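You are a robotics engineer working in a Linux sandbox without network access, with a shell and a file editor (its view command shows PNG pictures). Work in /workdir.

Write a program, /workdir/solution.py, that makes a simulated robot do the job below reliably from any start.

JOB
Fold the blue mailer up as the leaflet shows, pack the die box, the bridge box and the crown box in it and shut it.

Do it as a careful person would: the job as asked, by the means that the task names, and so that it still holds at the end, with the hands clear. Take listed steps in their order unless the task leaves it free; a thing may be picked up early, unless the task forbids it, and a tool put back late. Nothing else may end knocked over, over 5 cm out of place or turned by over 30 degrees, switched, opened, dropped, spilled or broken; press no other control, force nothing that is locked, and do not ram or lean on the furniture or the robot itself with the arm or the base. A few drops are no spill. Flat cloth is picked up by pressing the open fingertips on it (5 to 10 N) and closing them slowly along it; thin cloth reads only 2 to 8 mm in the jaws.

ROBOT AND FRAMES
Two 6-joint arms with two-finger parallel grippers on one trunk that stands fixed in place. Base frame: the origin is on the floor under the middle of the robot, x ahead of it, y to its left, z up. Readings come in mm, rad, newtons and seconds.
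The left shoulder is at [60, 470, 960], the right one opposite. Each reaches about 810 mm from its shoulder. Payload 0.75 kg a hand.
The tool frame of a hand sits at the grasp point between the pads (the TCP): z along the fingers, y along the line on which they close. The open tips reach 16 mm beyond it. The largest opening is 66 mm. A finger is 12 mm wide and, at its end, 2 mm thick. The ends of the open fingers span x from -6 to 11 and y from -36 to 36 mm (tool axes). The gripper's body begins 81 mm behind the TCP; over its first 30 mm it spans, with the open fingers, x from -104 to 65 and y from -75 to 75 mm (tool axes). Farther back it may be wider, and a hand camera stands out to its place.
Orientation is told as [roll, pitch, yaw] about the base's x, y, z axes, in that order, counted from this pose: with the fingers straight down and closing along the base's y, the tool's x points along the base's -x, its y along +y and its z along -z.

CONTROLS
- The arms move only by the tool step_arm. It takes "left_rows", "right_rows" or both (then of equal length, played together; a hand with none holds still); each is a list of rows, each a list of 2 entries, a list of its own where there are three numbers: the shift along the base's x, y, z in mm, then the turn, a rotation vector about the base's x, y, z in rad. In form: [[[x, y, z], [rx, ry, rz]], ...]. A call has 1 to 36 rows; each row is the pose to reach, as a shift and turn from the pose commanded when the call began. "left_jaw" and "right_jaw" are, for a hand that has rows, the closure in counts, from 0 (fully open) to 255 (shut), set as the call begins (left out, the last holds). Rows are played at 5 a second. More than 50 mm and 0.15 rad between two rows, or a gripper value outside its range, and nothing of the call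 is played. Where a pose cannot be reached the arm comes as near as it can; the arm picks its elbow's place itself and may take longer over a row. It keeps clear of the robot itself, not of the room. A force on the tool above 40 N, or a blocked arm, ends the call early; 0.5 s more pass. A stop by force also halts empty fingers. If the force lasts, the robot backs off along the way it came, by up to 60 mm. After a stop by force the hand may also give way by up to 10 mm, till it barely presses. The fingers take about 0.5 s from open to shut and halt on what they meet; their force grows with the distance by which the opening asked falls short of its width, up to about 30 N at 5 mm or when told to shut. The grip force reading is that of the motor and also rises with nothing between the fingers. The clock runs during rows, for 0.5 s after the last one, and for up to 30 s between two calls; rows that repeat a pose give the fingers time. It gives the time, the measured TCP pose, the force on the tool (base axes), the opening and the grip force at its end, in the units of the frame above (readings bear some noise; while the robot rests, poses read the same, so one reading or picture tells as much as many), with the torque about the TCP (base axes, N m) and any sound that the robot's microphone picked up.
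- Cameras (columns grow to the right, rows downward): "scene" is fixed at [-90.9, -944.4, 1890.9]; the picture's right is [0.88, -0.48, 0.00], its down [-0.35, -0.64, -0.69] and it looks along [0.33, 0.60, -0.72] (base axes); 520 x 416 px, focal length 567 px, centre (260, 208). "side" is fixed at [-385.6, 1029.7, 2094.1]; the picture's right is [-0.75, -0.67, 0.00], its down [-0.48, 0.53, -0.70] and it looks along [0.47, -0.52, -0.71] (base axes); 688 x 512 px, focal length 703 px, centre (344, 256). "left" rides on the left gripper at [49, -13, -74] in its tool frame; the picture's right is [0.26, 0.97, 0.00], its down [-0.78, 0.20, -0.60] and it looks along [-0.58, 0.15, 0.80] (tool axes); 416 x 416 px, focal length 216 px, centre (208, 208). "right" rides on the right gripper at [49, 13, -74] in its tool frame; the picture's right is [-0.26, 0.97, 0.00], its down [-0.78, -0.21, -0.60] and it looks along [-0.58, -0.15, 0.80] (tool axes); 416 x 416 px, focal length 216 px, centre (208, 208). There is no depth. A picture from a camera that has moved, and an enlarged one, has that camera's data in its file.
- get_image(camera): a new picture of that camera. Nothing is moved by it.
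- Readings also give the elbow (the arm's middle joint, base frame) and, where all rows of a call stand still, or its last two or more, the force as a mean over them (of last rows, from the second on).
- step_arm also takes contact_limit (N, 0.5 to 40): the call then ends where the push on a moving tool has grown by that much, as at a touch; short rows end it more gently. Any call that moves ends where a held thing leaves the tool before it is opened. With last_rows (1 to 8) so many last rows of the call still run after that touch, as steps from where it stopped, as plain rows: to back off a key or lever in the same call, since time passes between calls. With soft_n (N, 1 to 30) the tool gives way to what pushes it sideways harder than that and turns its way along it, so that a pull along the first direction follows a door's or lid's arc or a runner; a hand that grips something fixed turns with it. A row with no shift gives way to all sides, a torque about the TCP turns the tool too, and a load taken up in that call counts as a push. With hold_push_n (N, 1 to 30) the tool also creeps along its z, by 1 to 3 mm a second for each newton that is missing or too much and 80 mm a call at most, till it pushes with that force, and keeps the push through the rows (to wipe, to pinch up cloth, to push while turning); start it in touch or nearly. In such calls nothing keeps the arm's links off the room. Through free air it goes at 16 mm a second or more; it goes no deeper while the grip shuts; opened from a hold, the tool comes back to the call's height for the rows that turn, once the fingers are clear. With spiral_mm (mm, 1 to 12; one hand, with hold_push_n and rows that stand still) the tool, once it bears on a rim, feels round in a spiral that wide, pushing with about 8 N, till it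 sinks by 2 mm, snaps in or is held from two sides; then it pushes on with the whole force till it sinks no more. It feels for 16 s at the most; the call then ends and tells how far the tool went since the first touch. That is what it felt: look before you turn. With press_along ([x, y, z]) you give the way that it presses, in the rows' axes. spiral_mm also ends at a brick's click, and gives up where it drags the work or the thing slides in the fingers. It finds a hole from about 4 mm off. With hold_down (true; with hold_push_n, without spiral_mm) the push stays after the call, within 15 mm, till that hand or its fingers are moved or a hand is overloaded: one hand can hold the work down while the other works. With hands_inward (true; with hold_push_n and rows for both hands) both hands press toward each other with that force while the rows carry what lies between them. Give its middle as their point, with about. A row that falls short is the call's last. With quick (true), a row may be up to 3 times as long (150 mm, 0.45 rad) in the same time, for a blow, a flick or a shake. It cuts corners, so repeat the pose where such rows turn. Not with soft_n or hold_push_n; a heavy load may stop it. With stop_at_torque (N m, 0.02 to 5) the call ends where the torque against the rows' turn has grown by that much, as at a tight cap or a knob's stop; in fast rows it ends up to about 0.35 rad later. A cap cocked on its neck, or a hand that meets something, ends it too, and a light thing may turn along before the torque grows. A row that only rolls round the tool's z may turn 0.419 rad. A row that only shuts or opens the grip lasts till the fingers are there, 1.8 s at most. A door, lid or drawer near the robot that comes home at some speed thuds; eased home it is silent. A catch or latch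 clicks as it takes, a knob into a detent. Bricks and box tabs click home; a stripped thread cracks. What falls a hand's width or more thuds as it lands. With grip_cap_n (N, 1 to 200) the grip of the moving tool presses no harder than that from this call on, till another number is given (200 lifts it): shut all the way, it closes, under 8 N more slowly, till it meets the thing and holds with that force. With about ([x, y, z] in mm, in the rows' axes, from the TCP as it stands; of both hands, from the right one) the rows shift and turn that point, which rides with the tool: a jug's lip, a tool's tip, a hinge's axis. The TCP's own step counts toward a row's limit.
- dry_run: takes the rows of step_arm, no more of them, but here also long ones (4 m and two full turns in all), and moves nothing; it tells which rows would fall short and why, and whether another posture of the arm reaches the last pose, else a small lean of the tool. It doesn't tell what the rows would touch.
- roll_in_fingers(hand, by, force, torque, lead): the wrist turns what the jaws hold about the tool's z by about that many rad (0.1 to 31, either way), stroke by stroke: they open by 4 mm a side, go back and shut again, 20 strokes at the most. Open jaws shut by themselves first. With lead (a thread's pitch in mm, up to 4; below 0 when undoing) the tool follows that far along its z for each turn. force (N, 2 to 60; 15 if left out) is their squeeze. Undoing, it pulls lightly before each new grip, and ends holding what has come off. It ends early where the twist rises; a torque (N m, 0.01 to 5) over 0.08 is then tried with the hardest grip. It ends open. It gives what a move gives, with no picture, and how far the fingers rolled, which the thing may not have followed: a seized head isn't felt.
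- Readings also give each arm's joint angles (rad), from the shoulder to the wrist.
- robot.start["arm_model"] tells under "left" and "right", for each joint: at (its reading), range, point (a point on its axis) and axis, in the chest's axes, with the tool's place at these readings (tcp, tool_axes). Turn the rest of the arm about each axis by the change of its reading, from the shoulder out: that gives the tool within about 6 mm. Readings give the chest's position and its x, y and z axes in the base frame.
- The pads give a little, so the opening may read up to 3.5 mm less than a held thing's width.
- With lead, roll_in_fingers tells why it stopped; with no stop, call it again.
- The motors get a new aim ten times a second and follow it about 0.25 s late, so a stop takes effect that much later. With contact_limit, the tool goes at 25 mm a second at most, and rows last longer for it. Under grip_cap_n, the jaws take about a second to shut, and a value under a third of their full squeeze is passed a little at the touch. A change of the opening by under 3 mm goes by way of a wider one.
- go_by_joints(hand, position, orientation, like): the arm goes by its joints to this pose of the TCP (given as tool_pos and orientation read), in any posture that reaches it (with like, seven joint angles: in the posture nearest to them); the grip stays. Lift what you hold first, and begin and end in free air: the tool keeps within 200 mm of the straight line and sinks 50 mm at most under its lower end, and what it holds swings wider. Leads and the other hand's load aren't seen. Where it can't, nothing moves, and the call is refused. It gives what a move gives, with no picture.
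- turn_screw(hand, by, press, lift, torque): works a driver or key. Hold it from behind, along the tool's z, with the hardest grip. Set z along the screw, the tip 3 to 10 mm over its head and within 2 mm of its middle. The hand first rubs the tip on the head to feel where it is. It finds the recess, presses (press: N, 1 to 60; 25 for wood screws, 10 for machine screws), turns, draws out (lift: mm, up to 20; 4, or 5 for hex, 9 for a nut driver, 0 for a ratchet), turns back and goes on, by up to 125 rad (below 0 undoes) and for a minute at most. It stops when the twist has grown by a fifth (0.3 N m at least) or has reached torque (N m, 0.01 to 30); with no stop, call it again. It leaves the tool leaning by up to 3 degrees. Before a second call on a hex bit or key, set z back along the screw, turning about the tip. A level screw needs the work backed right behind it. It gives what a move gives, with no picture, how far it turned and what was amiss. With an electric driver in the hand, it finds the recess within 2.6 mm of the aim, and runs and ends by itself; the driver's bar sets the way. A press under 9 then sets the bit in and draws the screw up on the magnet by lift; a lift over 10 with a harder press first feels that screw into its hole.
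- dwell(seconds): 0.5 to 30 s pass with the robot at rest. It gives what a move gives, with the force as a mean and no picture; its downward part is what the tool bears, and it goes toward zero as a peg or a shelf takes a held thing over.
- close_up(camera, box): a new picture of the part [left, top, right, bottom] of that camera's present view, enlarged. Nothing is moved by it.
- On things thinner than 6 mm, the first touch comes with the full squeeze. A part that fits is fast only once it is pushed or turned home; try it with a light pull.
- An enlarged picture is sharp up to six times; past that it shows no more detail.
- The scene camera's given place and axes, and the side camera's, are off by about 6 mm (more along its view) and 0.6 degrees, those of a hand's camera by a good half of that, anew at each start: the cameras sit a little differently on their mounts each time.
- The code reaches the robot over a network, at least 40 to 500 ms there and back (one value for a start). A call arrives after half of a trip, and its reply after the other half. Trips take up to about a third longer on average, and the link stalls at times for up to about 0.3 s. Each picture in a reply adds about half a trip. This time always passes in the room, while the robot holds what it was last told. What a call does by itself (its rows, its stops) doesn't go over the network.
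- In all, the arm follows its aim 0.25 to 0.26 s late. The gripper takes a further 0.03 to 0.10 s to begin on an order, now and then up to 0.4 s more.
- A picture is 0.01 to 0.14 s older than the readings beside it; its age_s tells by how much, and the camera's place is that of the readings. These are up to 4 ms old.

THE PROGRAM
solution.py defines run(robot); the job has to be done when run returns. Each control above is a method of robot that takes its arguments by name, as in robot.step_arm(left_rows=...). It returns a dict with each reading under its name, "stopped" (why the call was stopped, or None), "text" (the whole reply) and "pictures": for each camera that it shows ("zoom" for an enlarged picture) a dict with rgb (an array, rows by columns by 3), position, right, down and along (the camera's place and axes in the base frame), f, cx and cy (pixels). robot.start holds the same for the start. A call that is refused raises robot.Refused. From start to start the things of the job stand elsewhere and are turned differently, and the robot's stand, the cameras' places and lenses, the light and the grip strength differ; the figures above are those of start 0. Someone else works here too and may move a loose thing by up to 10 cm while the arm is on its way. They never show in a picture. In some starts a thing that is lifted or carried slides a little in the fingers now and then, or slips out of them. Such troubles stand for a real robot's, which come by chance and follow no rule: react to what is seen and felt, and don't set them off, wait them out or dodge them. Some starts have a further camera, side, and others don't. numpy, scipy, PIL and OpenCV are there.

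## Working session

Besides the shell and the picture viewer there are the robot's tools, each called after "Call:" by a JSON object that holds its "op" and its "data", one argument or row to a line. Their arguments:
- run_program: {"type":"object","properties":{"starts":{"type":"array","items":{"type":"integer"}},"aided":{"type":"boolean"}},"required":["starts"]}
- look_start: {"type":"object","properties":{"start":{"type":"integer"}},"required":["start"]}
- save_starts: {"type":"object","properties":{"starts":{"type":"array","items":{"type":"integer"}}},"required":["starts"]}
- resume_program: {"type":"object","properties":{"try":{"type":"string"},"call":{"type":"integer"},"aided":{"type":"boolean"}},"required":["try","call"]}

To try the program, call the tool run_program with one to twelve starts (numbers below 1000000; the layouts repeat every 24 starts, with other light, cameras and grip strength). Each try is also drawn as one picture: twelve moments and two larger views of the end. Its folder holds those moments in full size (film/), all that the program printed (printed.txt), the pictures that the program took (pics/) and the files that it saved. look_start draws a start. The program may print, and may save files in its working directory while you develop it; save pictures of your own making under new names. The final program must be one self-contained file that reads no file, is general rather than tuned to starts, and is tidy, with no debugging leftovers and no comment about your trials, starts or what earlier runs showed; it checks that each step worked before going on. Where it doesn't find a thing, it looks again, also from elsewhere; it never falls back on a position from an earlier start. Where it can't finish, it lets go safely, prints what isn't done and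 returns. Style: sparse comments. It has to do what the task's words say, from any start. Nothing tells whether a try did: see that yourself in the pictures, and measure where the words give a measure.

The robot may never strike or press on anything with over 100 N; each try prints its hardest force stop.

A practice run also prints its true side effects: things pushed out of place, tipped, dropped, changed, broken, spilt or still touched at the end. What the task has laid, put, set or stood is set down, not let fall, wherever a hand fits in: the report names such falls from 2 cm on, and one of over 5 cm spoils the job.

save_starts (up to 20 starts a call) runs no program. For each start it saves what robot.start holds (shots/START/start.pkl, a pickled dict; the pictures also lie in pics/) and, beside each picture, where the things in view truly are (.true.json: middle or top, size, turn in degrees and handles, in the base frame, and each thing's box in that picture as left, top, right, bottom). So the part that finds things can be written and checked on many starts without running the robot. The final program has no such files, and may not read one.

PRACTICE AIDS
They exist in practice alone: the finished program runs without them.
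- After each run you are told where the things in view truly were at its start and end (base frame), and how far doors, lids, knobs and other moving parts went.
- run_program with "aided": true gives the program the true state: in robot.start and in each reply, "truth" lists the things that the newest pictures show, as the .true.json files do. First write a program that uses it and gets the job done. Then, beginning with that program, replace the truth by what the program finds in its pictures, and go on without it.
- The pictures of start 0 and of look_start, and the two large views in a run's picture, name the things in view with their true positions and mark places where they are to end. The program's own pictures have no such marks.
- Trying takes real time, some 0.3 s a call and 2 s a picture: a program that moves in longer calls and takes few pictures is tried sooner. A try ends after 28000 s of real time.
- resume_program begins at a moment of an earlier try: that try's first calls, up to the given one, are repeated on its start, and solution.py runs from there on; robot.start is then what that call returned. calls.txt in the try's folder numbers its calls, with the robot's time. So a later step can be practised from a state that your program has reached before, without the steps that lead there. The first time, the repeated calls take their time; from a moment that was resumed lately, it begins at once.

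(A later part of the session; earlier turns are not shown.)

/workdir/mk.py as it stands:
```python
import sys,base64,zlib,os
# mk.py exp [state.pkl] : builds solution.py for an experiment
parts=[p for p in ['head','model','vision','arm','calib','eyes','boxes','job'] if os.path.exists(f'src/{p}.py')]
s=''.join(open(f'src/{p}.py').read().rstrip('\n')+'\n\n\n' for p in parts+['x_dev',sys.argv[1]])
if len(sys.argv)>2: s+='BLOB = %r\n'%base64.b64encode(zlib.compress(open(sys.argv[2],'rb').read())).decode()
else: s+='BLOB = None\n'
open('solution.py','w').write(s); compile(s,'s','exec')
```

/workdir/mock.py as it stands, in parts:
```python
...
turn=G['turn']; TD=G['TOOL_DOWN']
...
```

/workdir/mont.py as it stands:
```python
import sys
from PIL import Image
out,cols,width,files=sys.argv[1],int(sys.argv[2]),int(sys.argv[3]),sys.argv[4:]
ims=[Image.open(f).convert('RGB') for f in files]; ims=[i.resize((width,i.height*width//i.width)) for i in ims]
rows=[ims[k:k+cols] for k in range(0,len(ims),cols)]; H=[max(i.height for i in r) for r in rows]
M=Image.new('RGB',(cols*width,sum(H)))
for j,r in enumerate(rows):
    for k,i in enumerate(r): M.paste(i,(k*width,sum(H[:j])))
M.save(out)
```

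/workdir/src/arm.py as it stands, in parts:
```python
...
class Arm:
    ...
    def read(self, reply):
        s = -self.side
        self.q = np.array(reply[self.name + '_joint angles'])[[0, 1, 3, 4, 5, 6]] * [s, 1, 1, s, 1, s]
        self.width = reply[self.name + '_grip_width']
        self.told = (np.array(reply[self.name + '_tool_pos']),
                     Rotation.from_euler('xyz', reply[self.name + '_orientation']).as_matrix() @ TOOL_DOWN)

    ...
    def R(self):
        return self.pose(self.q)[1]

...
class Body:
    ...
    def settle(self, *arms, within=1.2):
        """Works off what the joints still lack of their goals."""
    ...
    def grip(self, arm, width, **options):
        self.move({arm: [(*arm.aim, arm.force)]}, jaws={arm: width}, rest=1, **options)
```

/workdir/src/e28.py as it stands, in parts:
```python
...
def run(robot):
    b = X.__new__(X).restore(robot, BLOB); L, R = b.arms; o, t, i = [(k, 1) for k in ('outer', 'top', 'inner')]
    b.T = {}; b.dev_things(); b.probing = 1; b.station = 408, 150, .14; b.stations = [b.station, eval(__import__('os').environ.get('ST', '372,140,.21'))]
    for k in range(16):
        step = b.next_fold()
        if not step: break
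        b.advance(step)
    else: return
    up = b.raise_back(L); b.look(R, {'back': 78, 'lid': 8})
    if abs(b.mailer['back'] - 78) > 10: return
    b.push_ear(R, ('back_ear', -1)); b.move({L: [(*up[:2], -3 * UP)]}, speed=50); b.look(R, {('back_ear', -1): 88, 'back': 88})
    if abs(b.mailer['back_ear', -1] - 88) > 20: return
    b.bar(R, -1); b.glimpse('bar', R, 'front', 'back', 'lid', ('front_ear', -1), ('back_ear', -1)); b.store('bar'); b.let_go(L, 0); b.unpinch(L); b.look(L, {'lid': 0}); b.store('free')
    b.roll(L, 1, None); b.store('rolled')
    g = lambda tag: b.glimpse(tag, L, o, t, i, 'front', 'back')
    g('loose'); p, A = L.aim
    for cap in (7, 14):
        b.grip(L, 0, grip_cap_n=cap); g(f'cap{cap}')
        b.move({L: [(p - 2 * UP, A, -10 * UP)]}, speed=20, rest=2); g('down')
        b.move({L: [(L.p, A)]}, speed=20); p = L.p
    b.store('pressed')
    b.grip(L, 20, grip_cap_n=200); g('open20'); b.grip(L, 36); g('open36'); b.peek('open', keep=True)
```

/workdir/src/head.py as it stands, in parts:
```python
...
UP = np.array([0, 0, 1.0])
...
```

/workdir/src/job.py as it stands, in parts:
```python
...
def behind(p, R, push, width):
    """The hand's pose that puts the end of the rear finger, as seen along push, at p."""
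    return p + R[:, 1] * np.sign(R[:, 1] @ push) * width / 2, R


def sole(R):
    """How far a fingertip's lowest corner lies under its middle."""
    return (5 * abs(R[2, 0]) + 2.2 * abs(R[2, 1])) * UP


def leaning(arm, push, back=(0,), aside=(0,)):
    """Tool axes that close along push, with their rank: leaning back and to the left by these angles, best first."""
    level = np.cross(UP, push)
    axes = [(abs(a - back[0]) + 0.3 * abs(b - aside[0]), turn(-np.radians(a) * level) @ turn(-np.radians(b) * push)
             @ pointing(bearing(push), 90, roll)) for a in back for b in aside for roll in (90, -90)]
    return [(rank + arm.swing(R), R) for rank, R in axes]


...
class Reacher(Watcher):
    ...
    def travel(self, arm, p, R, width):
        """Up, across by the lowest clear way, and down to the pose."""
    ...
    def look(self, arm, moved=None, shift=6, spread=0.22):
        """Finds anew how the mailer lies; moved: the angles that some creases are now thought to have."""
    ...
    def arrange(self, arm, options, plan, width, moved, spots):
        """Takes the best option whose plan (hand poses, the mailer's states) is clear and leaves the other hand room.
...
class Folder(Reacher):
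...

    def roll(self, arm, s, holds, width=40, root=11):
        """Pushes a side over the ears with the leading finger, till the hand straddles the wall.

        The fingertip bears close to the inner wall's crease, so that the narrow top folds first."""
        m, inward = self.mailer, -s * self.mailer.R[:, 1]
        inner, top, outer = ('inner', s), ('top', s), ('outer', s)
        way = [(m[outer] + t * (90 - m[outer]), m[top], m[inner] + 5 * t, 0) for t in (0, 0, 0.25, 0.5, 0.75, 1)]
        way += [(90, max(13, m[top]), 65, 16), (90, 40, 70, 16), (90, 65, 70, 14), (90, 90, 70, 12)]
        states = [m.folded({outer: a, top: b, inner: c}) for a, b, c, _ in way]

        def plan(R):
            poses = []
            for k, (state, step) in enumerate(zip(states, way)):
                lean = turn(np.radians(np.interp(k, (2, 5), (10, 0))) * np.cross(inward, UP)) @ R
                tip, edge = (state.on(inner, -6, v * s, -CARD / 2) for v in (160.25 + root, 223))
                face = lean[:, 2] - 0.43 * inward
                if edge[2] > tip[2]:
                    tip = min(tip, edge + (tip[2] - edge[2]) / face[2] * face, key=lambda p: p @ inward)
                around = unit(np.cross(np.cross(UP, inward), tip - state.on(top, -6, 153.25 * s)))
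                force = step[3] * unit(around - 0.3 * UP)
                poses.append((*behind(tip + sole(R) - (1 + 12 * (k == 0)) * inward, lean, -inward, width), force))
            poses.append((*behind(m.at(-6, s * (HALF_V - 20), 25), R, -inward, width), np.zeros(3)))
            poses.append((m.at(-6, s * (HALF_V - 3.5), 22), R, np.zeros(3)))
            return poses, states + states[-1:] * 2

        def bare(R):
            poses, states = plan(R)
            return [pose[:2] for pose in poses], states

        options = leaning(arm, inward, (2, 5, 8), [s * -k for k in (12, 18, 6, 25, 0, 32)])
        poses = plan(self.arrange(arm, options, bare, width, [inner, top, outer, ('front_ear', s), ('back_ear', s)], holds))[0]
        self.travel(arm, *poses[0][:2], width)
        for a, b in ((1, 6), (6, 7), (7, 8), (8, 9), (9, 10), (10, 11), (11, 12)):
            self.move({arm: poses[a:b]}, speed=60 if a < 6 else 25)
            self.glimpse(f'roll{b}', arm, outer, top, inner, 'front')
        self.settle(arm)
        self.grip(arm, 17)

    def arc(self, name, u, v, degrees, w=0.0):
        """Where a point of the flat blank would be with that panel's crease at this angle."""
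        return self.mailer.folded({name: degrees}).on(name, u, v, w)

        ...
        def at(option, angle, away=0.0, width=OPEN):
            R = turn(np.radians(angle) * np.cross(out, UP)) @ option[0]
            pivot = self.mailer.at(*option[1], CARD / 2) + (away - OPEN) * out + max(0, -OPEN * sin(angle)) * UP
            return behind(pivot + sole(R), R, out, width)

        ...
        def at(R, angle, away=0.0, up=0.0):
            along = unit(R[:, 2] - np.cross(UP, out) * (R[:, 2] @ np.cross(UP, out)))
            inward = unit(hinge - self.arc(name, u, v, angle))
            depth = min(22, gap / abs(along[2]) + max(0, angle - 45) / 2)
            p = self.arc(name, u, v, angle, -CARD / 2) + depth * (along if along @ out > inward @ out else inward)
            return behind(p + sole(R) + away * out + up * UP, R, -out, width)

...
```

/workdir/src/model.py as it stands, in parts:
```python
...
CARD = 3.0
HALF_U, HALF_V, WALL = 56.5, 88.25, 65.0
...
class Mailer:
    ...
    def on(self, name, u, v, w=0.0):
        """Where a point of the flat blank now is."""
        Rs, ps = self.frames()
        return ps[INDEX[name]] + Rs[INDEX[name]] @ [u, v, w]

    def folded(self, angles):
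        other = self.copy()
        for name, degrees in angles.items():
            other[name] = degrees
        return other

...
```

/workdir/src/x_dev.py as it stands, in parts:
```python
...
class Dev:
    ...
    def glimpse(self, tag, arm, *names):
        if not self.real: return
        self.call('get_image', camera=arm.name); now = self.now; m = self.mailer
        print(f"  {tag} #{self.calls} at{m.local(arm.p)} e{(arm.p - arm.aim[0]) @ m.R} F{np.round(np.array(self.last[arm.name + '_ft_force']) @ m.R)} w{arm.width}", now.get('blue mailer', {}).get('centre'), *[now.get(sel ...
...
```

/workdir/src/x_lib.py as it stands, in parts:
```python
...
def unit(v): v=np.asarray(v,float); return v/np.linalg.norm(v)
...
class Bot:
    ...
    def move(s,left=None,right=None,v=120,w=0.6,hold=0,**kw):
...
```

Call:
{"op": "resume_program", "data": {
  "try": "073_start22",
  "call": 179,
  "aided": true
}}

```text
start 22: the program ran to its end; ended at 562 s after 92 calls; force stops 0; side effects: case mailer left inner is still touched; case mailer front is still touched; case mailer right front ear is still touched; case mailer right back ear is still touched; picture: runs/075_start22/film.png
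truly, at the start (base frame, mm): blue mailer middle [374.0, 163.0, 741.0], turned -80.0 degrees; die box middle [587.0, -188.0, 755.0], turned -87.0 degrees; blue mailer inside top [378.0, 164.0, 743.0], turned -80.0 degrees; bridge box middle [502.0, -183.0, 754.0], turned -94.0 degrees; crown box middle [422.0, -178.0, 754.0], turned -100.0 degrees; blue mailer front wall middle [286.0, 148.0, 741.0], turned to 0.0 degrees (shut 90.0, open 0.0); blue mailer right front ear middle [306.0, 40.0, 741.0], turned to -0.0 degrees (shut 90.0, open 0.0); blue mailer right outer wall middle [395.0, 44.0, 741.0], turned to -0.0 degrees (shut 90.0, open 0.0); blue mailer right wall top middle [401.0, 9.0, 741.0], turned to 0.0 degrees (shut 90.0, open 0.0); blue mailer back wall middle [461.0, 179.0, 741.0], turned to 0.0 degrees (shut 90.0, open 0.0); blue mailer left front ear middle [268.0, 256.0, 741.0], turned to -0.0 degrees (shut 90.0, open 0.0); blue mailer right back ear middle [479.0, 70.0, 741.0], turned to 0.0 degrees (shut 90.0, open 0.0); blue mailer left outer wall middle [353.0, 282.0, 741.0], turned to -0.0 degrees (shut 90.0, open 0.0); blue mailer right inner wall middle [407.0, -26.0, 741.0], turned to 0.0 degrees (shut 90.0, open 0.0); blue mailer left wall top middle [346.0, 318.0, 741.0], turned to 0.0 degrees (shut 90.0, open 0.0); blue mailer left back ear middle [441.0, 287.0, 741.0], turned to 0.0 degrees (shut 90.0, open 0.0)
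truly, at the end (base frame, mm): blue mailer middle [378.0, 159.0, 743.0], turned -82.0 degrees; die box middle [587.0, -188.0, 755.0], turned -87.0 degrees; blue mailer inside top [382.0, 159.0, 745.0], turned -82.0 degrees; bridge box middle [502.0, -183.0, 754.0], turned -94.0 degrees; crown box middle [422.0, -178.0, 754.0], turned -100.0 degrees; blue mailer left front ear middle [336.0, 238.0, 775.0], turned to 89.5 degrees (shut 90.0, open 0.0); blue mailer left outer wall middle [366.0, 246.0, 778.0], turned to 89.8 degrees (shut 90.0, open 0.0); blue mailer left inner wall middle [367.0, 233.0, 783.0], turned to 119.4 degrees (shut 90.0, open 0.0); blue mailer right front ear middle [356.0, 54.0, 772.0], turned to 52.1 degrees (shut 90.0, open 0.0); blue mailer left wall top middle [366.0, 243.0, 812.0], turned to 47.1 degrees (shut 90.0, open 0.0); blue mailer right back ear middle [423.0, 74.0, 773.0], turned to 78.8 degrees (shut 90.0, open 0.0); blue mailer left back ear middle [398.0, 247.0, 777.0], turned to 89.5 degrees (shut 90.0, open 0.0); blue mailer right outer wall middle [395.0, 39.0, 742.0], turned to 1.8 degrees (shut 90.0, open 0.0); blue mailer right lid wing middle [444.0, 64.0, 861.0], turned to 0.4 degrees (shut 90.0, open 0.0); blue mailer right wall top middle [400.0, 4.0, 742.0], turned to -0.2 degrees (shut 90.0, open 0.0); blue mailer front wall middle [323.0, 150.0, 775.0], turned to 91.4 degrees (shut 90.0, open 0.0)
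truly, parts that move: blue mailer front wall turns from 90 (shut) to 0 (open) degrees: 0 at the start, 0 to 92.5 on the way, 91.4 at the end; blue mailer right front ear turns from 90 (shut) to 0 (open) degrees: -0 at the start, -1.3 to 151 on the way, 52.1 at the end; blue mailer right outer wall turns from 90 (shut) to 0 (open) degrees: -0 at the start, -1.5 to 1.8 on the way, 1.8 at the end; blue mailer right wall top turns from 90 (shut) to 0 (open) degrees: 0 at the start, -0.4 to 1.3 on the way, -0.2 at the end; blue mailer back wall turns from 90 (shut) to 0 (open) degrees: 0 at the start, -0.2 to 84.2 on the way, 84.2 at the end; blue mailer left front ear turns from 90 (shut) to 0 (open) degrees: -0 at the start, -1.4 to 157.3 on the way, 89.5 at the end; blue mailer right back ear turns from 90 (shut) to 0 (open) degrees: 0 at the start, 0 to 172 on the way, 78.8 at the end; blue mailer left outer wall turns from 90 (shut) to 0 (open) degrees: -0 at the start, -0.1 to 90.5 on the way, 89.8 at the end
106
  saw z13 #218 t486 [371.5 145.3] 12.0 e[ 0.5 -1.7 -0.5] -0.0 0.65 ba=88(83) li=9(20) lfe=77(82) li=45(37) rbe=88?
     right z[-0.0, 0.93, -0.37]>[-0.0, 0.93, -0.37] x[-0.  -0.4 -0.9] other at[ 48.8  70.9 122.2] z[0.1, -0.87, -0.49] gap 103
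  bar #224 at[ -2.7 -70.5  52.9] e[ 0.3 -4.6 -0.4] F[ 3.  3. 26.] w12.6 [371.0, 147.0, 741.0] 92.5 None 18.8 73.4 92.7
== state bar after call 224, t 503
  saw z14 #232 t513 [372.  144.7] 11.9 e[ 1.  -2.3 -0.5] -0.1 0.62 fr=92 li=4? lfe=78(88) lo=37? lt=-4(1) li=43(37) rfe=80(73)
== state free after call 232, t 513
     left z[0.21, -0.2, -0.96]>[0.21, -0.03, -0.98] x[1.  0.  0.2] other at[ -3.2 -65.2  53.4] z[-0.0, 0.93, -0.37] gap 97
  roll6 #236 at[ -5.4 103.7  81.8] e[0.6 0.7 0.6] F[-3.  8.  2.] w39.9 [371.0, 147.0, 742.0] 88.6 2.5 42.4 None
  roll7 #238 at[-21.1  78.6  72.1] e[-15.1 -18.6  -3.9] F[-0.  7.  4.] w40.1 [371.0, 147.0, 741.0] 90.3 12.2 78.0 None
  roll8 #240 at[-21.3  81.8  64.1] e[-15.3 -12.1  -4.3] F[-4. -0.  7.] w40.4 [371.0, 147.0, 741.0] 88.6 12.2 97.3 None
  roll9 #242 at[-20.4  89.9  56.5] e[-14.4  -4.2  -5.2] F[ -2. -11.   9.] w41.0 [371.0, 147.0, 741.0] 86.1 10.6 121.5 None
  roll10 #244 at[ -7.6 100.3  54.3] e[-1.6  3.2 -1.3] F[  1. -13.  12.] w41.6 [377.0, 155.0, 741.0] 87.8 8.4 129.5 None
  roll11 #246 at[-5.5 86.2 26. ] e[ 0.5 -2.   1.7] F[-2.  5.  5.] w39.8 [377.0, 156.0, 742.0] 90.3 8.7 140.6 91.5
  roll12 #248 at[-5.7 82.2 23. ] e[ 0.3 -2.6  1. ] F[-2.  5.  4.] w39.8 [377.0, 156.0, 742.0] 90.2 7.8 140.3 91.5
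== state rolled after call 252, t 543
  loose #253 at[-7.2 89.6 20.3] e[-1.2  4.8 -1.7] F[0. 1. 4.] w18.8 [377.0, 158.0, 742.0] 90.4 36.6 130.0 91.4 None
  cap7 #255 at[-6.8 90.2 20.2] e[-0.8  5.4 -1.8] F[1. 0. 5.] w18.2 [378.0, 158.0, 742.0] 90.4 39.4 128.5 91.4 None
  down #257 at[-6.8 91.4 15.9] e[-0.8  6.7 -4.1] F[-0.  1. 10.] w17.5 [378.0, 158.0, 741.0] 90.4 43.6 126.6 91.4 None
  cap14 #260 at[-4.9 92.9 14.8] e[ 1.9  1.5 -1.1] F[ 2. -7.  3.] w14.0 [378.0, 158.0, 741.0] 90.4 49.5 124.6 91.4 None
  down #262 at[-3.9 95.1 13.9] e[1.2 3.  0.8] F[-1.  3. 19.] w9.7 [378.0, 158.0, 741.0] 90.4 58.8 120.7 91.3 None
== state pressed after call 263, t 556
  open20 #265 at[-3.1 95.2 14.2] e[0.8 0.2 0.3] F[ 3. -8. -3.] w19.9 [378.0, 159.0, 743.0] 90.3 53.0 121.6 91.4 None
  open36 #267 at[-2.2 95.7 14.5] e[1.7 0.6 0.6] F[ 5. -6. -4.] w36.4 [378.0, 159.0, 743.0] 89.8 47.1 119.4 91.4 None
   open [378.0, 159.0, 743.0] -82.0 1 fw=91 lbe=90 lfe=90 liw=119 low=90 lwt=47 rbe=79 rfe=52 row=2
```

```bash
cd /workdir; python - <<'E'
s=open('src/job.py').read()
s=s.replace("width=40, root=11","width=40, root=7")
s=s.replace("""m[inner] + 5 * t, 0) for t in (0, 0, 0.25, 0.5, 0.75, 1)]
        way += [(90, max(13, m[top]), 65, 16), (90, 40, 70, 16), (90, 65, 70, 14), (90, 90, 70, 12)]
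        states = [m.folded({outer: a, top: b, inner: c}) for a, b, c, _ in way]""","""m[inner] + 5 * t, 0, 0) for t in (0, 0, 0.25, 0.5, 0.75, 1)]
        way += [(90, 6, 70, 1, 8), (90, 10, 76, 2, 17), (90, 14, 76, 6, 19), (90, 20, 76, 9, 21), (90, 55, 76, 3, 18), (90, 90, 70, 0, 12)]
        states = [m.folded({outer: a, top: b, inner: c}) for a, b, c, *_ in way]""")
s=s.replace("""                around = unit(np.cross(np.cross(UP, inward), tip - state.on(top, -6, 153.25 * s)))
                force = step[3] * unit(around - 0.3 * UP)
""","""                force = step[3] * inward - step[4] * UP
""")
s=s.replace("((1, 6), (6, 7), (7, 8), (8, 9), (9, 10), (10, 11), (11, 12))","((1, 6), (6, 7), (7, 8), (8, 9), (9, 10), (10, 11), (11, 12), (12, 14))")
s=s.replace("self.glimpse(f'roll{b}', arm, outer, top, inner, 'front')","self.glimpse(f'roll{b}', arm, outer, top, inner)")
open('src/job.py','w').write(s)
s=open('src/e28.py').read()
a=s.index("    for k in range(16)"); b=s.index("    b.roll(L")
open('src/e29.py','w').write(s[:a]+s[b:])
E
python mk.py e29 runs/075_start22/state_free.pkl; python mock.py 2>&1 | tail -8
```

```text
     left z[0.21, -0.2, -0.96]>[0.21, -0.03, -0.98] x[1.  0.  0.2] other at[ -3.2 -65.2  53.4] z[-0.0, 0.93, -0.37] gap 97
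   MOCK call 245 left body near ('inner', 1)
   MOCK call 246 left body near ('inner', 1)
   MOCK call 248 left body near ('inner', 1)
   MOCK call 249 left body near ('inner', 1)
   MOCK call 250 left body near ('inner', 1)
   MOCK call 251 left body near ('inner', 1)
  peek open t 32
```

Call:
{"op": "resume_program", "data": {
  "try": "075_start22",
  "call": 232,
  "aided": true
}}

```text
start 22: the program ran to its end; ended at 562 s after 40 calls; force stops 0; side effects: case mailer is still touched; case mailer right back ear is still touched; case mailer left side is still touched; case mailer left inner is still touched; picture: runs/076_start22/film.png
truly, at the start (base frame, mm): blue mailer middle [374.0, 163.0, 741.0], turned -80.0 degrees; die box middle [587.0, -188.0, 755.0], turned -87.0 degrees; blue mailer inside top [378.0, 164.0, 743.0], turned -80.0 degrees; bridge box middle [502.0, -183.0, 754.0], turned -94.0 degrees; crown box middle [422.0, -178.0, 754.0], turned -100.0 degrees; blue mailer front wall middle [286.0, 148.0, 741.0], turned to 0.0 degrees (shut 90.0, open 0.0); blue mailer right front ear middle [306.0, 40.0, 741.0], turned to -0.0 degrees (shut 90.0, open 0.0); blue mailer right outer wall middle [395.0, 44.0, 741.0], turned to -0.0 degrees (shut 90.0, open 0.0); blue mailer right wall top middle [401.0, 9.0, 741.0], turned to 0.0 degrees (shut 90.0, open 0.0); blue mailer back wall middle [461.0, 179.0, 741.0], turned to 0.0 degrees (shut 90.0, open 0.0); blue mailer left front ear middle [268.0, 256.0, 741.0], turned to -0.0 degrees (shut 90.0, open 0.0); blue mailer right back ear middle [479.0, 70.0, 741.0], turned to 0.0 degrees (shut 90.0, open 0.0); blue mailer left outer wall middle [353.0, 282.0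, 741.0], turned to -0.0 degrees (shut 90.0, open 0.0); blue mailer right inner wall middle [407.0, -26.0, 741.0], turned to 0.0 degrees (shut 90.0, open 0.0); blue mailer left wall top middle [346.0, 318.0, 741.0], turned to 0.0 degrees (shut 90.0, open 0.0); blue mailer left back ear middle [441.0, 287.0, 741.0], turned to 0.0 degrees (shut 90.0, open 0.0)
truly, at the end (base frame, mm): blue mailer middle [359.0, 112.0, 741.0], turned -78.0 degrees; die box middle [587.0, -188.0, 755.0], turned -87.0 degrees; blue mailer inside top [363.0, 113.0, 743.0], turned -78.0 degrees; bridge box middle [502.0, -183.0, 754.0], turned -94.0 degrees; crown box middle [422.0, -178.0, 754.0], turned -100.0 degrees; blue mailer left outer wall middle [341.0, 192.0, 774.0], turned to 100.9 degrees (shut 90.0, open 0.0); blue mailer right outer wall middle [385.0, -6.0, 742.0], turned to 0.3 degrees (shut 90.0, open 0.0); blue mailer right back ear middle [443.0, 48.0, 780.0], turned to 101.0 degrees (shut 90.0, open 0.0); blue mailer left front ear middle [291.0, 174.0, 780.0], turned to 113.5 degrees (shut 90.0, open 0.0); blue mailer left wall top middle [343.0, 185.0, 809.0], turned to 2.7 degrees (shut 90.0, open 0.0); blue mailer right front ear middle [327.0, 8.0, 780.0], turned to 66.1 degrees (shut 90.0, open 0.0); blue mailer right wall top middle [393.0, -41.0, 742.0], turned to -0.1 degrees (shut 90.0, open 0.0); blue mailer left back ear middle [409.0, 204.0, 779.0], turned to 103.0 degrees (shut 90.0, open 0.0); blue mailer back wall middle [441.0, 130.0, 760.0], turned to 34.7 degrees (shut 90.0, open 0.0); blue mailer left inner wall middle [349.0, 158.0, 828.0], turned to 46.5 degrees (shut 90.0, open 0.0); blue mailer front wall middle [287.0, 96.0, 769.0], turned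 to 58.0 degrees (shut 90.0, open 0.0)
truly, parts that move: blue mailer front wall turns from 90 (shut) to 0 (open) degrees: 0 at the start, 0 to 92.5 on the way, 58 at the end; blue mailer right front ear turns from 90 (shut) to 0 (open) degrees: -0 at the start, -0 to 79.7 on the way, 66.1 at the end; blue mailer right outer wall turns from 90 (shut) to 0 (open) degrees: -0 at the start, -0.4 to 3.6 on the way, 0.3 at the end; blue mailer right wall top turns from 90 (shut) to 0 (open) degrees: 0 at the start, -0.4 to 0 on the way, -0.1 at the end; blue mailer back wall turns from 90 (shut) to 0 (open) degrees: 0 at the start, 0 to 80.5 on the way, 34.7 at the end; blue mailer left front ear turns from 90 (shut) to 0 (open) degrees: -0 at the start, -0 to 136.7 on the way, 113.5 at the end; blue mailer right back ear turns from 90 (shut) to 0 (open) degrees: 0 at the start, 0 to 172 on the way, 101 at the end; blue mailer left outer wall turns from 90 (shut) to 0 (open) degrees: -0 at the start, -0 to 105.5 on the way, 100.9 at the end
     left z[0.21, -0.2, -0.96]>[0.21, -0.03, -0.98] x[1.  0.  0.2] other at[ -3.2 -65.2  53.4] z[-0.0, 0.93, -0.37] gap 97
  roll6 #236 at[ -3.8 108.   78.5] e[2.2 2.2 0.1] F[-3.  8.  3.] w39.8 [368.0, 145.0, 746.0] 88.4 2.2 37.7
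  roll7 #238 at[ -6.6 106.9  71.8] e[-0.6  4.8 -3.7] F[-0. 10.  4.] w39.5 [367.0, 144.0, 743.0] 90.4 2.5 37.4
  roll8 #240 at[ -9.5 106.9  68.3] e[-3.5  5.7 -6. ] F[-0. 10. 11.] w39.3 [367.0, 143.0, 741.0] 90.5 4.4 37.4
  roll9 #242 at[-11.3 104.5  67.8] e[-5.3  4.  -5.9] F[-0. 18. 18.] w38.0 [366.0, 142.0, 741.0] 90.5 10.0 37.4
  roll10 #244 at[-17.8  93.8  67.1] e[-11.8  -5.9  -5.7] F[ 0. 15. 16.] w38.2 [365.0, 131.0, 741.0] 90.5 10.1 37.4
  roll11 #246 at[-16.6  95.3  64.4] e[-10.6  -2.   -1.5] F[-6. 14. 22.] w38.7 [365.0, 131.0, 741.0] 90.5 9.6 37.4
  roll12 #248 at[-14.4 103.9  51. ] e[-8.4  5.5 -8.4] F[ 0. -1.  5.] w39.8 [365.0, 131.0, 742.0] 90.2 2.1 36.4
  roll14 #250 at[-4.  86.4 22.6] e[2.  1.6 0.6] F[-3.  8.  5.] w39.4 [360.0, 117.0, 741.0] 104.6 2.0 35.8
== state rolled after call 253, t 543
  loose #254 at[-9.  82.4 21.2] e[-3.  -2.4 -0.8] F[ 6. -5. -4.] w16.6 [359.0, 116.0, 741.0] 97.3 2.4 38.6 None 34.7
  cap7 #256 at[-9.  82.8 21.6] e[-3.  -1.9 -0.4] F[ 3. -3. -4.] w0.0 [359.0, 116.0, 741.0] 94.1 3.0 44.1 None 34.7
  down #258 at[-13.7  87.5  12.6] e[-7.7  2.7 -7.4] F[ 2. -0.  3.] w0.0 [359.0, 116.0, 741.0] 89.7 5.4 55.3 None 34.7
  cap14 #261 at[-15.9  86.4  11.2] e[-2.3 -1.1 -1.4] F[ 3. -2.  4.] w0.0 [359.0, 116.0, 741.0] 89.8 5.8 56.3 None 34.7
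  down #263 at[-22.4  88.9   2.3] e[-6.9  2.9 -7.3] F[0. 3. 4.] w0.0 [359.0, 116.0, 741.0] 88.5 7.7 64.8 59.1 34.7
== state pressed after call 264, t 556
  open20 #266 at[-25.8  88.5  -0.5] e[-3.4 -0.4 -2.8] F[ 2. -0.  1.] w20.2 [358.0, 116.0, 741.0] 96.8 5.3 56.0 59.1 34.7
  open36 #268 at[-26.8  87.7  -0.5] e[-4.4 -1.2 -2.8] F[1. 1. 3.] w35.7 [359.0, 112.0, 741.0] 101.0 2.5 46.5 58.0 34.7
   open [359.0, 112.0, 741.0] -78.0 0 bw=35 fw=58 lbe=103 lfe=114 liw=46 low=101 lwt=3 rbe=101 rfe=66
```

```bash
cd /workdir; python - <<'E'
s=open('src/job.py').read()
s=s.replace("width=40, root=7","width=40, root=11")
s=s.replace("""m[inner] + 5 * t, 0, 0) for t in (0, 0, 0.25, 0.5, 0.75, 1)]
        way += [(90, 6, 70, 1, 8), (90, 10, 76, 2, 17), (90, 14, 76, 6, 19), (90, 20, 76, 9, 21), (90, 55, 76, 3, 18), (90, 90, 70, 0, 12)]""","""m[inner] + 12 * t, 0, 2 * t * t) for t in (0, 0, 0.25, 0.5, 0.75, 1)]
        way += [(90, 6, 68, 0, 7), (90, 10, 74, 1, 14), (90, 16, 74, 3.5, 16), (90, 30, 74, 5, 17), (90, 58, 74, 2, 16), (90, 90, 70, 0, 12)]""")
open('src/job.py','w').write(s)
E
python mk.py e29 runs/075_start22/state_free.pkl
```

```text
(no output)
```

Call:
{"op": "resume_program", "data": {
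  "try": "075_start22",
  "call": 232,
  "aided": true
}}

```text
start 22: the program ran to its end; ended at 562 s after 40 calls; force stops 0; side effects: case mailer is still touched; case mailer right back ear is still touched; case mailer left side is still touched; case mailer left inner is still touched; picture: runs/077_start22/film.png
truly, at the start (base frame, mm): blue mailer middle [374.0, 163.0, 741.0], turned -80.0 degrees; die box middle [587.0, -188.0, 755.0], turned -87.0 degrees; blue mailer inside top [378.0, 164.0, 743.0], turned -80.0 degrees; bridge box middle [502.0, -183.0, 754.0], turned -94.0 degrees; crown box middle [422.0, -178.0, 754.0], turned -100.0 degrees; blue mailer front wall middle [286.0, 148.0, 741.0], turned to 0.0 degrees (shut 90.0, open 0.0); blue mailer right front ear middle [306.0, 40.0, 741.0], turned to -0.0 degrees (shut 90.0, open 0.0); blue mailer right outer wall middle [395.0, 44.0, 741.0], turned to -0.0 degrees (shut 90.0, open 0.0); blue mailer right wall top middle [401.0, 9.0, 741.0], turned to 0.0 degrees (shut 90.0, open 0.0); blue mailer back wall middle [461.0, 179.0, 741.0], turned to 0.0 degrees (shut 90.0, open 0.0); blue mailer left front ear middle [268.0, 256.0, 741.0], turned to -0.0 degrees (shut 90.0, open 0.0); blue mailer right back ear middle [479.0, 70.0, 741.0], turned to 0.0 degrees (shut 90.0, open 0.0); blue mailer left outer wall middle [353.0, 282.0, 741.0], turned to -0.0 degrees (shut 90.0, open 0.0); blue mailer right inner wall middle [407.0, -26.0, 741.0], turned to 0.0 degrees (shut 90.0, open 0.0); blue mailer left wall top middle [346.0, 318.0, 741.0], turned to 0.0 degrees (shut 90.0, open 0.0); blue mailer left back ear middle [441.0, 287.0, 741.0], turned to 0.0 degrees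 (shut 90.0, open 0.0)
truly, at the end (base frame, mm): blue mailer middle [359.0, 108.0, 741.0], turned -79.0 degrees; die box middle [587.0, -188.0, 755.0], turned -87.0 degrees; blue mailer inside top [363.0, 109.0, 743.0], turned -79.0 degrees; bridge box middle [502.0, -183.0, 754.0], turned -94.0 degrees; crown box middle [422.0, -178.0, 754.0], turned -100.0 degrees; blue mailer left outer wall middle [343.0, 189.0, 774.0], turned to 100.3 degrees (shut 90.0, open 0.0); blue mailer right outer wall middle [383.0, -11.0, 742.0], turned to 0.1 degrees (shut 90.0, open 0.0); blue mailer right back ear middle [442.0, 46.0, 779.0], turned to 108.0 degrees (shut 90.0, open 0.0); blue mailer left front ear middle [292.0, 172.0, 780.0], turned to 112.2 degrees (shut 90.0, open 0.0); blue mailer left wall top middle [344.0, 182.0, 809.0], turned to 3.6 degrees (shut 90.0, open 0.0); blue mailer right front ear middle [325.0, 3.0, 780.0], turned to 62.9 degrees (shut 90.0, open 0.0); blue mailer right wall top middle [390.0, -46.0, 742.0], turned to -0.1 degrees (shut 90.0, open 0.0); blue mailer left back ear middle [411.0, 200.0, 779.0], turned to 102.1 degrees (shut 90.0, open 0.0); blue mailer back wall middle [441.0, 124.0, 759.0], turned to 33.1 degrees (shut 90.0, open 0.0); blue mailer left inner wall middle [350.0, 154.0, 828.0], turned to 46.5 degrees (shut 90.0, open 0.0); blue mailer front wall middle [287.0, 94.0, 769.0], turned to 58.6 degrees (shut 90.0, open 0.0)
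truly, parts that move: blue mailer front wall turns from 90 (shut) to 0 (open) degrees: 0 at the start, 0 to 92.5 on the way, 58.6 at the end; blue mailer right front ear turns from 90 (shut) to 0 (open) degrees: -0 at the start, -0 to 74.6 on the way, 62.9 at the end; blue mailer right outer wall turns from 90 (shut) to 0 (open) degrees: -0 at the start, -0 to 3.6 on the way, 0.1 at the end; blue mailer right wall top turns from 90 (shut) to 0 (open) degrees: 0 at the start, -0.1 to 0 on the way, -0.1 at the end; blue mailer back wall turns from 90 (shut) to 0 (open) degrees: 0 at the start, 0 to 36.4 on the way, 33.1 at the end; blue mailer left front ear turns from 90 (shut) to 0 (open) degrees: -0 at the start, -0 to 129.9 on the way, 112.2 at the end; blue mailer right back ear turns from 90 (shut) to 0 (open) degrees: 0 at the start, 0 to 108 on the way, 108 at the end; blue mailer left outer wall turns from 90 (shut) to 0 (open) degrees: -0 at the start, -0 to 104.5 on the way, 100.3 at the end
     left z[0.21, -0.2, -0.96]>[0.21, -0.03, -0.98] x[1.  0.  0.2] other at[ -3.2 -65.2  53.4] z[-0.0, 0.93, -0.37] gap 97
  roll6 #236 at[ -6.4 105.4  78.8] e[-0.4  3.4 -1.6] F[-3.  8.  2.] w39.7 [369.0, 146.0, 746.0] 90.3 2.0 37.7
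  roll7 #238 at[ -7.4 106.8  71.9] e[-1.4  8.5 -4.9] F[-3.  9.  6.] w39.6 [368.0, 144.0, 743.0] 90.4 2.3 37.7
  roll8 #240 at[ -8.7 105.9  69.4] e[-2.7  8.6 -5.5] F[-3. 13. 13.] w38.6 [368.0, 143.0, 741.0] 90.5 5.0 37.7
  roll9 #242 at[ -9.1 105.2  69.1] e[-3.1  8.9 -4.6] F[-1. 17. 18.] w38.1 [368.0, 143.0, 741.0] 90.5 9.3 37.7
  roll10 #244 at[-17.9  91.8  61.9] e[-11.9  -2.9  -8.4] F[-1.  4.  3.] w40.0 [359.0, 114.0, 741.0] 88.4 1.9 36.8
  roll11 #246 at[-21.7  93.3  52.5] e[-15.7  -0.8 -10.4] F[ 0. -0.  4.] w40.0 [359.0, 114.0, 741.0] 87.8 1.5 36.3
  roll12 #248 at[-13.3 103.6  47.1] e[-7.3  6.6 -8.5] F[-0.  1.  4.] w40.0 [359.0, 114.0, 741.0] 81.6 1.5 36.3
  roll14 #250 at[-3.9 87.3 22.6] e[2.1 2.6 0.6] F[-2.  8.  6.] w39.8 [359.0, 114.0, 741.0] 103.2 1.6 35.9
== state rolled after call 253, t 542
  loose #254 at[-8.7 83.2 21. ] e[-2.7 -1.5 -1. ] F[ 5. -5. -3.] w16.6 [358.0, 113.0, 741.0] 95.6 2.6 40.3 59.7 32.9
  cap7 #256 at[-9.5 82.5 21.4] e[-3.5 -2.2 -0.6] F[ 5. -5. -4.] w0.0 [358.0, 113.0, 741.0] 92.6 3.4 45.4 59.7 32.9
  down #258 at[-15.6  87.4  12.1] e[-9.6  2.6 -7.9] F[-1.  1.  3.] w0.0 [358.0, 113.0, 741.0] 88.9 5.7 55.9 59.7 32.9
  cap14 #261 at[-17.6  85.8   9.7] e[-1.9 -1.5 -2.4] F[ 4. -2.  2.] w0.0 [358.0, 113.0, 741.0] 89.2 6.0 57.0 59.7 32.9
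  down #263 at[-22.9  87.6   0.9] e[-5.4  1.7 -6.8] F[1. 1. 4.] w0.0 [358.0, 113.0, 741.0] 88.3 8.0 65.8 59.7 32.9
== state pressed after call 264, t 555
  open20 #266 at[-24.9  85.5  -0.3] e[-2.  -2.1 -1.2] F[ 2. -1.  4.] w20.2 [358.0, 113.0, 741.0] 98.4 4.2 54.3 59.7 32.9
  open36 #268 at[-25.3  85.5  -0.1] e[-2.4 -2.1 -1. ] F[2. 1. 5.] w35.8 [359.0, 108.0, 741.0] 100.4 3.6 46.5 58.6 33.1
   open [359.0, 108.0, 741.0] -79.0 0 bw=33 fw=59 lbe=102 lfe=112 liw=46 low=100 lwt=4 rbe=108 rfe=63
```

```bash
cd /workdir; ls runs/077_start22/pics | grep png | head -20; ls runs/075_start22/pics | grep png | tail -22
```

```text
276_left.png
280_left.png
282_left.png
284_left.png
286_left.png
288_left.png
290_left.png
292_left.png
294_left.png
299_left.png
301_left.png
303_left.png
306_left.png
308_left.png
311_left.png
313_left.png
314_zoom.png
315_zoom.png
316_left.png
317_right.png
266_right.png
272_zoom.png
273_zoom.png
274_left.png
278_left.png
280_left.png
282_left.png
285_left.png
287_left.png
289_left.png
291_left.png
296_left.png
298_left.png
300_left.png
303_left.png
305_left.png
308_left.png
311_left.png
312_zoom.png
313_zoom.png
314_left.png
315_right.png
```

```bash
cd /workdir; python mont.py m.png 4 400 runs/075_start22/pics/278_left.png runs/075_start22/pics/280_left.png runs/077_start22/pics/280_left.png runs/077_start22/pics/284_left.png
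```

```text
(no output)
```

View /workdir/m.png

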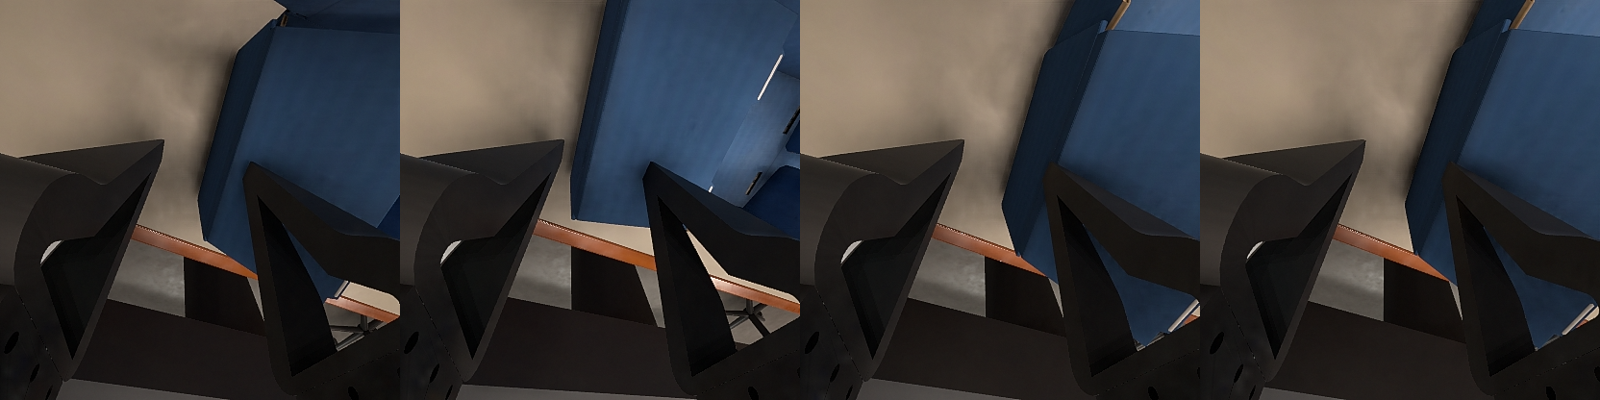

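```bash
cd /workdir; python - <<'E'
s=open('src/job.py').read()
s=s.replace("""m[inner] + 12 * t, 0, 2 * t * t) for t in (0, 0, 0.25, 0.5, 0.75, 1)]
        way += [(90, 6, 68, 0, 7), (90, 10, 74, 1, 14), (90, 16, 74, 3.5, 16), (90, 30, 74, 5, 17), (90, 58, 74, 2, 16), (90, 90, 70, 0, 12)]""","""m[inner] + 2 * t, 0, 0) for t in (0, 0, 0.25, 0.5, 0.75, 1)]
        way += [(90, 6, 64, 0, 5), (90, 10, 74, 0, 11), (90, 16, 74, 2.5, 13), (90, 30, 74, 4, 14), (90, 58, 74, 2, 13), (90, 90, 70, 0, 10)]""")
open('src/job.py','w').write(s)
s=open('src/e29.py').read()
s=s.replace("    b.roll(L","    p, A = R.aim; b.move({R: [(p + 13 * b.mailer.R[:, 1], A, R.force + 3 * b.mailer.R[:, 1])]}, speed=20); b.glimpse('ears', R, 'front', 'back', ('front_ear', -1), ('back_ear', -1))\n    b.roll(L")
open('src/e29.py','w').write(s)
E
python mk.py e29 runs/075_start22/state_free.pkl
```

```text
(no output)
```

Call:
{"op": "resume_program", "data": {
  "try": "075_start22",
  "call": 232,
  "aided": true
}}

```text
start 22: the program ran to its end; ended at 564 s after 42 calls; force stops 0; side effects: case mailer left inner is still touched; case mailer right front ear is still touched; picture: runs/078_start22/film.png
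truly, at the start (base frame, mm): blue mailer middle [374.0, 163.0, 741.0], turned -80.0 degrees; die box middle [587.0, -188.0, 755.0], turned -87.0 degrees; blue mailer inside top [378.0, 164.0, 743.0], turned -80.0 degrees; bridge box middle [502.0, -183.0, 754.0], turned -94.0 degrees; crown box middle [422.0, -178.0, 754.0], turned -100.0 degrees; blue mailer front wall middle [286.0, 148.0, 741.0], turned to 0.0 degrees (shut 90.0, open 0.0); blue mailer right front ear middle [306.0, 40.0, 741.0], turned to -0.0 degrees (shut 90.0, open 0.0); blue mailer right outer wall middle [395.0, 44.0, 741.0], turned to -0.0 degrees (shut 90.0, open 0.0); blue mailer right wall top middle [401.0, 9.0, 741.0], turned to 0.0 degrees (shut 90.0, open 0.0); blue mailer back wall middle [461.0, 179.0, 741.0], turned to 0.0 degrees (shut 90.0, open 0.0); blue mailer left front ear middle [268.0, 256.0, 741.0], turned to -0.0 degrees (shut 90.0, open 0.0); blue mailer right back ear middle [479.0, 70.0, 741.0], turned to 0.0 degrees (shut 90.0, open 0.0); blue mailer left outer wall middle [353.0, 282.0, 741.0], turned to -0.0 degrees (shut 90.0, open 0.0); blue mailer right inner wall middle [407.0, -26.0, 741.0], turned to 0.0 degrees (shut 90.0, open 0.0); blue mailer left wall top middle [346.0, 318.0, 741.0], turned to 0.0 degrees (shut 90.0, open 0.0); blue mailer left back ear middle [441.0, 287.0, 741.0], turned to 0.0 degrees (shut 90.0, open 0.0)
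truly, at the end (base frame, mm): blue mailer middle [366.0, 147.0, 742.0], turned -77.0 degrees; die box middle [587.0, -188.0, 755.0], turned -87.0 degrees; blue mailer inside top [370.0, 148.0, 744.0], turned -77.0 degrees; bridge box middle [502.0, -183.0, 754.0], turned -94.0 degrees; crown box middle [422.0, -178.0, 754.0], turned -100.0 degrees; blue mailer left outer wall middle [347.0, 234.0, 775.0], turned to 89.7 degrees (shut 90.0, open 0.0); blue mailer left inner wall middle [350.0, 220.0, 781.0], turned to 112.0 degrees (shut 90.0, open 0.0); blue mailer left front ear middle [318.0, 224.0, 773.0], turned to 89.5 degrees (shut 90.0, open 0.0); blue mailer left wall top middle [347.0, 231.0, 810.0], turned to 53.4 degrees (shut 90.0, open 0.0); blue mailer right front ear middle [355.0, 54.0, 772.0], turned to 80.9 degrees (shut 90.0, open 0.0); blue mailer right back ear middle [449.0, 80.0, 780.0], turned to 92.1 degrees (shut 90.0, open 0.0); blue mailer right outer wall middle [392.0, 29.0, 742.0], turned to 0.8 degrees (shut 90.0, open 0.0); blue mailer left back ear middle [413.0, 245.0, 781.0], turned to 89.3 degrees (shut 90.0, open 0.0); blue mailer front wall middle [312.0, 135.0, 774.0], turned to 91.4 degrees (shut 90.0, open 0.0); blue mailer right wall top middle [400.0, -6.0, 742.0], turned to -0.1 degrees (shut 90.0, open 0.0); blue mailer back wall middle [447.0, 165.0, 761.0], turned to 36.5 degrees (shut 90.0, open 0.0)
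truly, parts that move: blue mailer front wall turns from 90 (shut) to 0 (open) degrees: 0 at the start, 0 to 92.5 on the way, 91.4 at the end; blue mailer right front ear turns from 90 (shut) to 0 (open) degrees: -0 at the start, -0 to 80.9 on the way, 80.9 at the end; blue mailer right outer wall turns from 90 (shut) to 0 (open) degrees: -0 at the start, -0 to 3.5 on the way, 0.8 at the end; blue mailer right wall top turns from 90 (shut) to 0 (open) degrees: 0 at the start, -0.1 to 0 on the way, -0.1 at the end; blue mailer back wall turns from 90 (shut) to 0 (open) degrees: 0 at the start, 0 to 36.5 on the way, 36.5 at the end; blue mailer left front ear turns from 90 (shut) to 0 (open) degrees: -0 at the start, -0 to 96.8 on the way, 89.5 at the end; blue mailer right back ear turns from 90 (shut) to 0 (open) degrees: 0 at the start, 0 to 92.2 on the way, 92.1 at the end; blue mailer left outer wall turns from 90 (shut) to 0 (open) degrees: -0 at the start, -0 to 90.6 on the way, 89.7 at the end
  ears #234 at[  6.9 -68.7  47.4] e[ 10.1 -16.5  -6. ] F[ -6. -10.  26.] w13.6 [369.0, 146.0, 741.0] 92.5 36.4 75.6 92.2
     left z[0.21, -0.2, -0.96]>[0.21, -0.03, -0.98] x[1.  0.  0.2] other at[ -3.2 -52.2  53.4] z[-0.0, 0.93, -0.37] gap 87
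  roll6 #238 at[ -5.9 105.2  81.9] e[0.1 1.7 0.3] F[-2.  8.  2.] w39.6 [368.0, 146.0, 741.0] 87.3 2.9 42.5
  roll7 #240 at[-6.3 99.8 77.1] e[-0.3  1.2 -0.5] F[-2.  5.  6.] w39.8 [368.0, 146.0, 741.0] 90.0 7.7 58.1
  roll8 #242 at[-6.5 97.8 73.3] e[-0.5  0.6 -1.7] F[ 0.  2. 10.] w39.8 [368.0, 146.0, 741.0] 90.2 12.8 74.7
  roll9 #244 at[-7.4 96.  70.4] e[-1.4 -0.3 -3.2] F[ 0.  7. 10.] w39.4 [368.0, 146.0, 741.0] 90.4 21.0 78.3
  roll10 #246 at[-8.4 92.  69.7] e[-2.4 -2.7 -0.6] F[-0. 10. 14.] w39.1 [368.0, 146.0, 741.0] 90.4 24.1 76.0
  roll11 #248 at[-8.5 91.3 62.2] e[-2.5 -2.8 -0.7] F[ 3.  0. 11.] w40.5 [368.0, 146.0, 741.0] 90.6 46.5 84.7
  roll12 #250 at[-14.8  92.7  52.1] e[-8.8 -4.3 -3.5] F[-1. -6.  7.] w40.6 [368.0, 146.0, 741.0] 90.4 50.4 104.7
  roll14 #252 at[-6.1 81.9 22.6] e[-0.1 -2.8  0.6] F[-3.  5.  4.] w40.6 [368.0, 146.0, 741.0] 90.1 44.9 113.2
== state rolled after call 255, t 544
  loose #256 at[-6.6 83.5 22.9] e[-0.6 -1.2  0.9] F[ 2. -7. -6.] w17.8 [368.0, 147.0, 742.0] 90.4 47.5 125.1 91.4 36.4
  cap7 #258 at[-7.3 82.6 22.8] e[-1.3 -2.1  0.8] F[ 3. -9. -0.] w13.0 [367.0, 147.0, 742.0] 90.5 51.2 124.6 91.4 36.4
  down #260 at[-9.5 85.6 16.2] e[-3.5  0.8 -3.8] F[ 1. -5.  6.] w9.6 [367.0, 147.0, 741.0] 90.4 58.9 120.5 91.4 36.4
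  cap14 #263 at[-9.5 85.2 15.9] e[-0.  -0.3 -0.2] F[ 1. -2.  4.] w8.5 [366.0, 147.0, 741.0] 90.4 60.4 119.2 91.4 36.5
  down #265 at[-9.2 85.4 15.8] e[ 0.2 -0.1  1.9] F[ 3. -2. 15.] w8.6 [366.0, 147.0, 741.0] 90.4 60.9 118.7 91.4 36.5
== state pressed after call 266, t 558
  open20 #268 at[-10.1  85.1  16.2] e[-0.9 -0.2  0.4] F[ 3. -4. -5.] w19.8 [366.0, 147.0, 742.0] 90.1 57.7 115.6 91.4 36.5
  open36 #270 at[-11.2  86.   15.9] e[-2.   0.6  0.1] F[-0. -3. -6.] w35.8 [366.0, 147.0, 742.0] 89.8 54.2 112.4 91.5 36.5
   open [366.0, 147.0, 742.0] -77.0 0 bw=36 fw=91 lbe=89 lfe=90 liw=112 low=90 lwt=54 rbe=92 rfe=81
```

```bash
cd /workdir; python - <<'E'
s=open('src/job.py').read()
a=s.index("    def roll(self"); b=s.index("    def arc(self")
s=s[:a]+'''    def shove(self, arm, s, holds, way, reach, width, ending):
        """Plans to push a side inward with the leading fingertip, this far from the inner wall's crease.

        way: angles of the side's three creases; ending: further places of that fingertip, from the wall's foot."""
        m, inward = self.mailer, -s * self.mailer.R[:, 1]
        inner, top, outer = ('inner', s), ('top', s), ('outer', s)
        states = [m.folded({outer: a, top: b, inner: c}) for a, b, c in way[:1] + way]

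        def plan(R):
            poses = []
            for k, state in enumerate(states):
                lean = turn(np.radians(np.interp(k, (2, 5), (10, 0))) * np.cross(inward, UP)) @ R
                tip, edge = (state.on(inner, -6, v * s, -CARD / 2) for v in (160.25 + reach, 223))
                face = lean[:, 2] - 0.43 * inward
                if edge[2] > tip[2]:
                    tip = min(tip, edge + (tip[2] - edge[2]) / face[2] * face, key=lambda p: p @ inward)
                poses.append(behind(tip + sole(R) - (1 + 12 * (k == 0)) * inward, lean, -inward, width))
            poses += [behind(m.at(-6, s * (HALF_V - v), w) + sole(R), R, -inward, width) for v, w in ending]
            return poses, states + states[-1:] * len(ending)

        options = leaning(arm, inward, (2, 5, 8), [s * -k for k in (12, 18, 6, 25, 0, 32)])
        poses = plan(self.arrange(arm, options, plan, width, [inner, top, outer, ('front_ear', s), ('back_ear', s)], holds))[0]
        self.travel(arm, *poses[0], width)
        return poses[1:]

    def crimp(self, arm, s, holds):
        """Folds the narrow top of a side, by pressing beside its ridge while the outer wall stands at its stop."""
        m, inward = self.mailer, -s * self.mailer.R[:, 1]
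        inner, top, outer = ('inner', s), ('top', s), ('outer', s)
        way = [(m[outer] + t * (90 - m[outer]), m[top], m[inner] + 2 * t) for t in (0, 0.25, 0.5, 0.75, 1)]
        way += [(90, max(6, m[top]), 64), (90, max(10, m[top]), 74)]
        poses = self.shove(arm, s, holds, way, 11, 9, [(12, 71), (14, 69.5), (16, 68), (17, 66)])
        self.move({arm: poses[:5]}, speed=60)
        self.glimpse('up', arm, outer, top, inner)
        for pose, (push, press) in zip(poses[5:], ((0, 5), (0, 11), (2.5, 13), (3, 16), (2, 19), (1, 22))):
            self.move({arm: [(*pose, push * inward - press * UP)]}, speed=25)
            self.glimpse('crimp', arm, outer, top, inner)
        p, R = poses[-1]
        self.move({arm: [(p + 4 * UP, R), (p + 22 * UP - 25 * inward, R), (p + 30 * UP - 70 * inward, R)]}, speed=60)
        return {outer: 47, top: 45, inner: 42}

    def roll(self, arm, s, holds, width=50):
        """Pushes a side over the ears, till the hand straddles the wall."""
        m = self.mailer
        inner, top, outer = ('inner', s), ('top', s), ('outer', s)
        way = [(m[outer] + t * (88 - m[outer]), m[top], m[inner] + 4 * t) for t in (0, 0.25, 0.5, 0.75, 1)]
        way += [(89, m[top] + t * (90 - m[top]), m[inner] + t * (76 - m[inner])) for t in (0.3, 0.55, 0.8)]
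        poses = self.shove(arm, s, holds, way, 36, width, [(width / 2 + 3.5, 22)])
        for part in (poses[:5], poses[5:-1], poses[-1:]):
            self.move({arm: part}, speed=60)
            self.glimpse('roll', arm, outer, top, inner)
        self.settle(arm)
        self.grip(arm, 17)

'''+s[b:]
open('src/job.py','w').write(s)
s=open('src/e29.py').read()
a=s.index("    p, A = R.aim; b.move({R"); b=s.index("    b.roll(L")
s=s[:a]+"    b.look(L, b.crimp(L, 1, None))\n"+s[b:]
open('src/e29.py','w').write(s)
E
python mk.py e29 runs/075_start22/state_free.pkl; python mock.py 2>&1 | tail -8
```

```text
     left z[0.21, -0.2, -0.96]>[0.21, -0.03, -0.98] x[1.  0.  0.2] other at[ -3.2 -65.2  53.4] z[-0.0, 0.93, -0.37] gap 99
  look t 25
     left z[0.21, -0.2, -0.96]>[0.21, -0.03, -0.98] x[1.  0.  0.2] other at[ -3.2 -65.2  53.4] z[-0.0, 0.93, -0.37] gap 97
  peek open t 49
```

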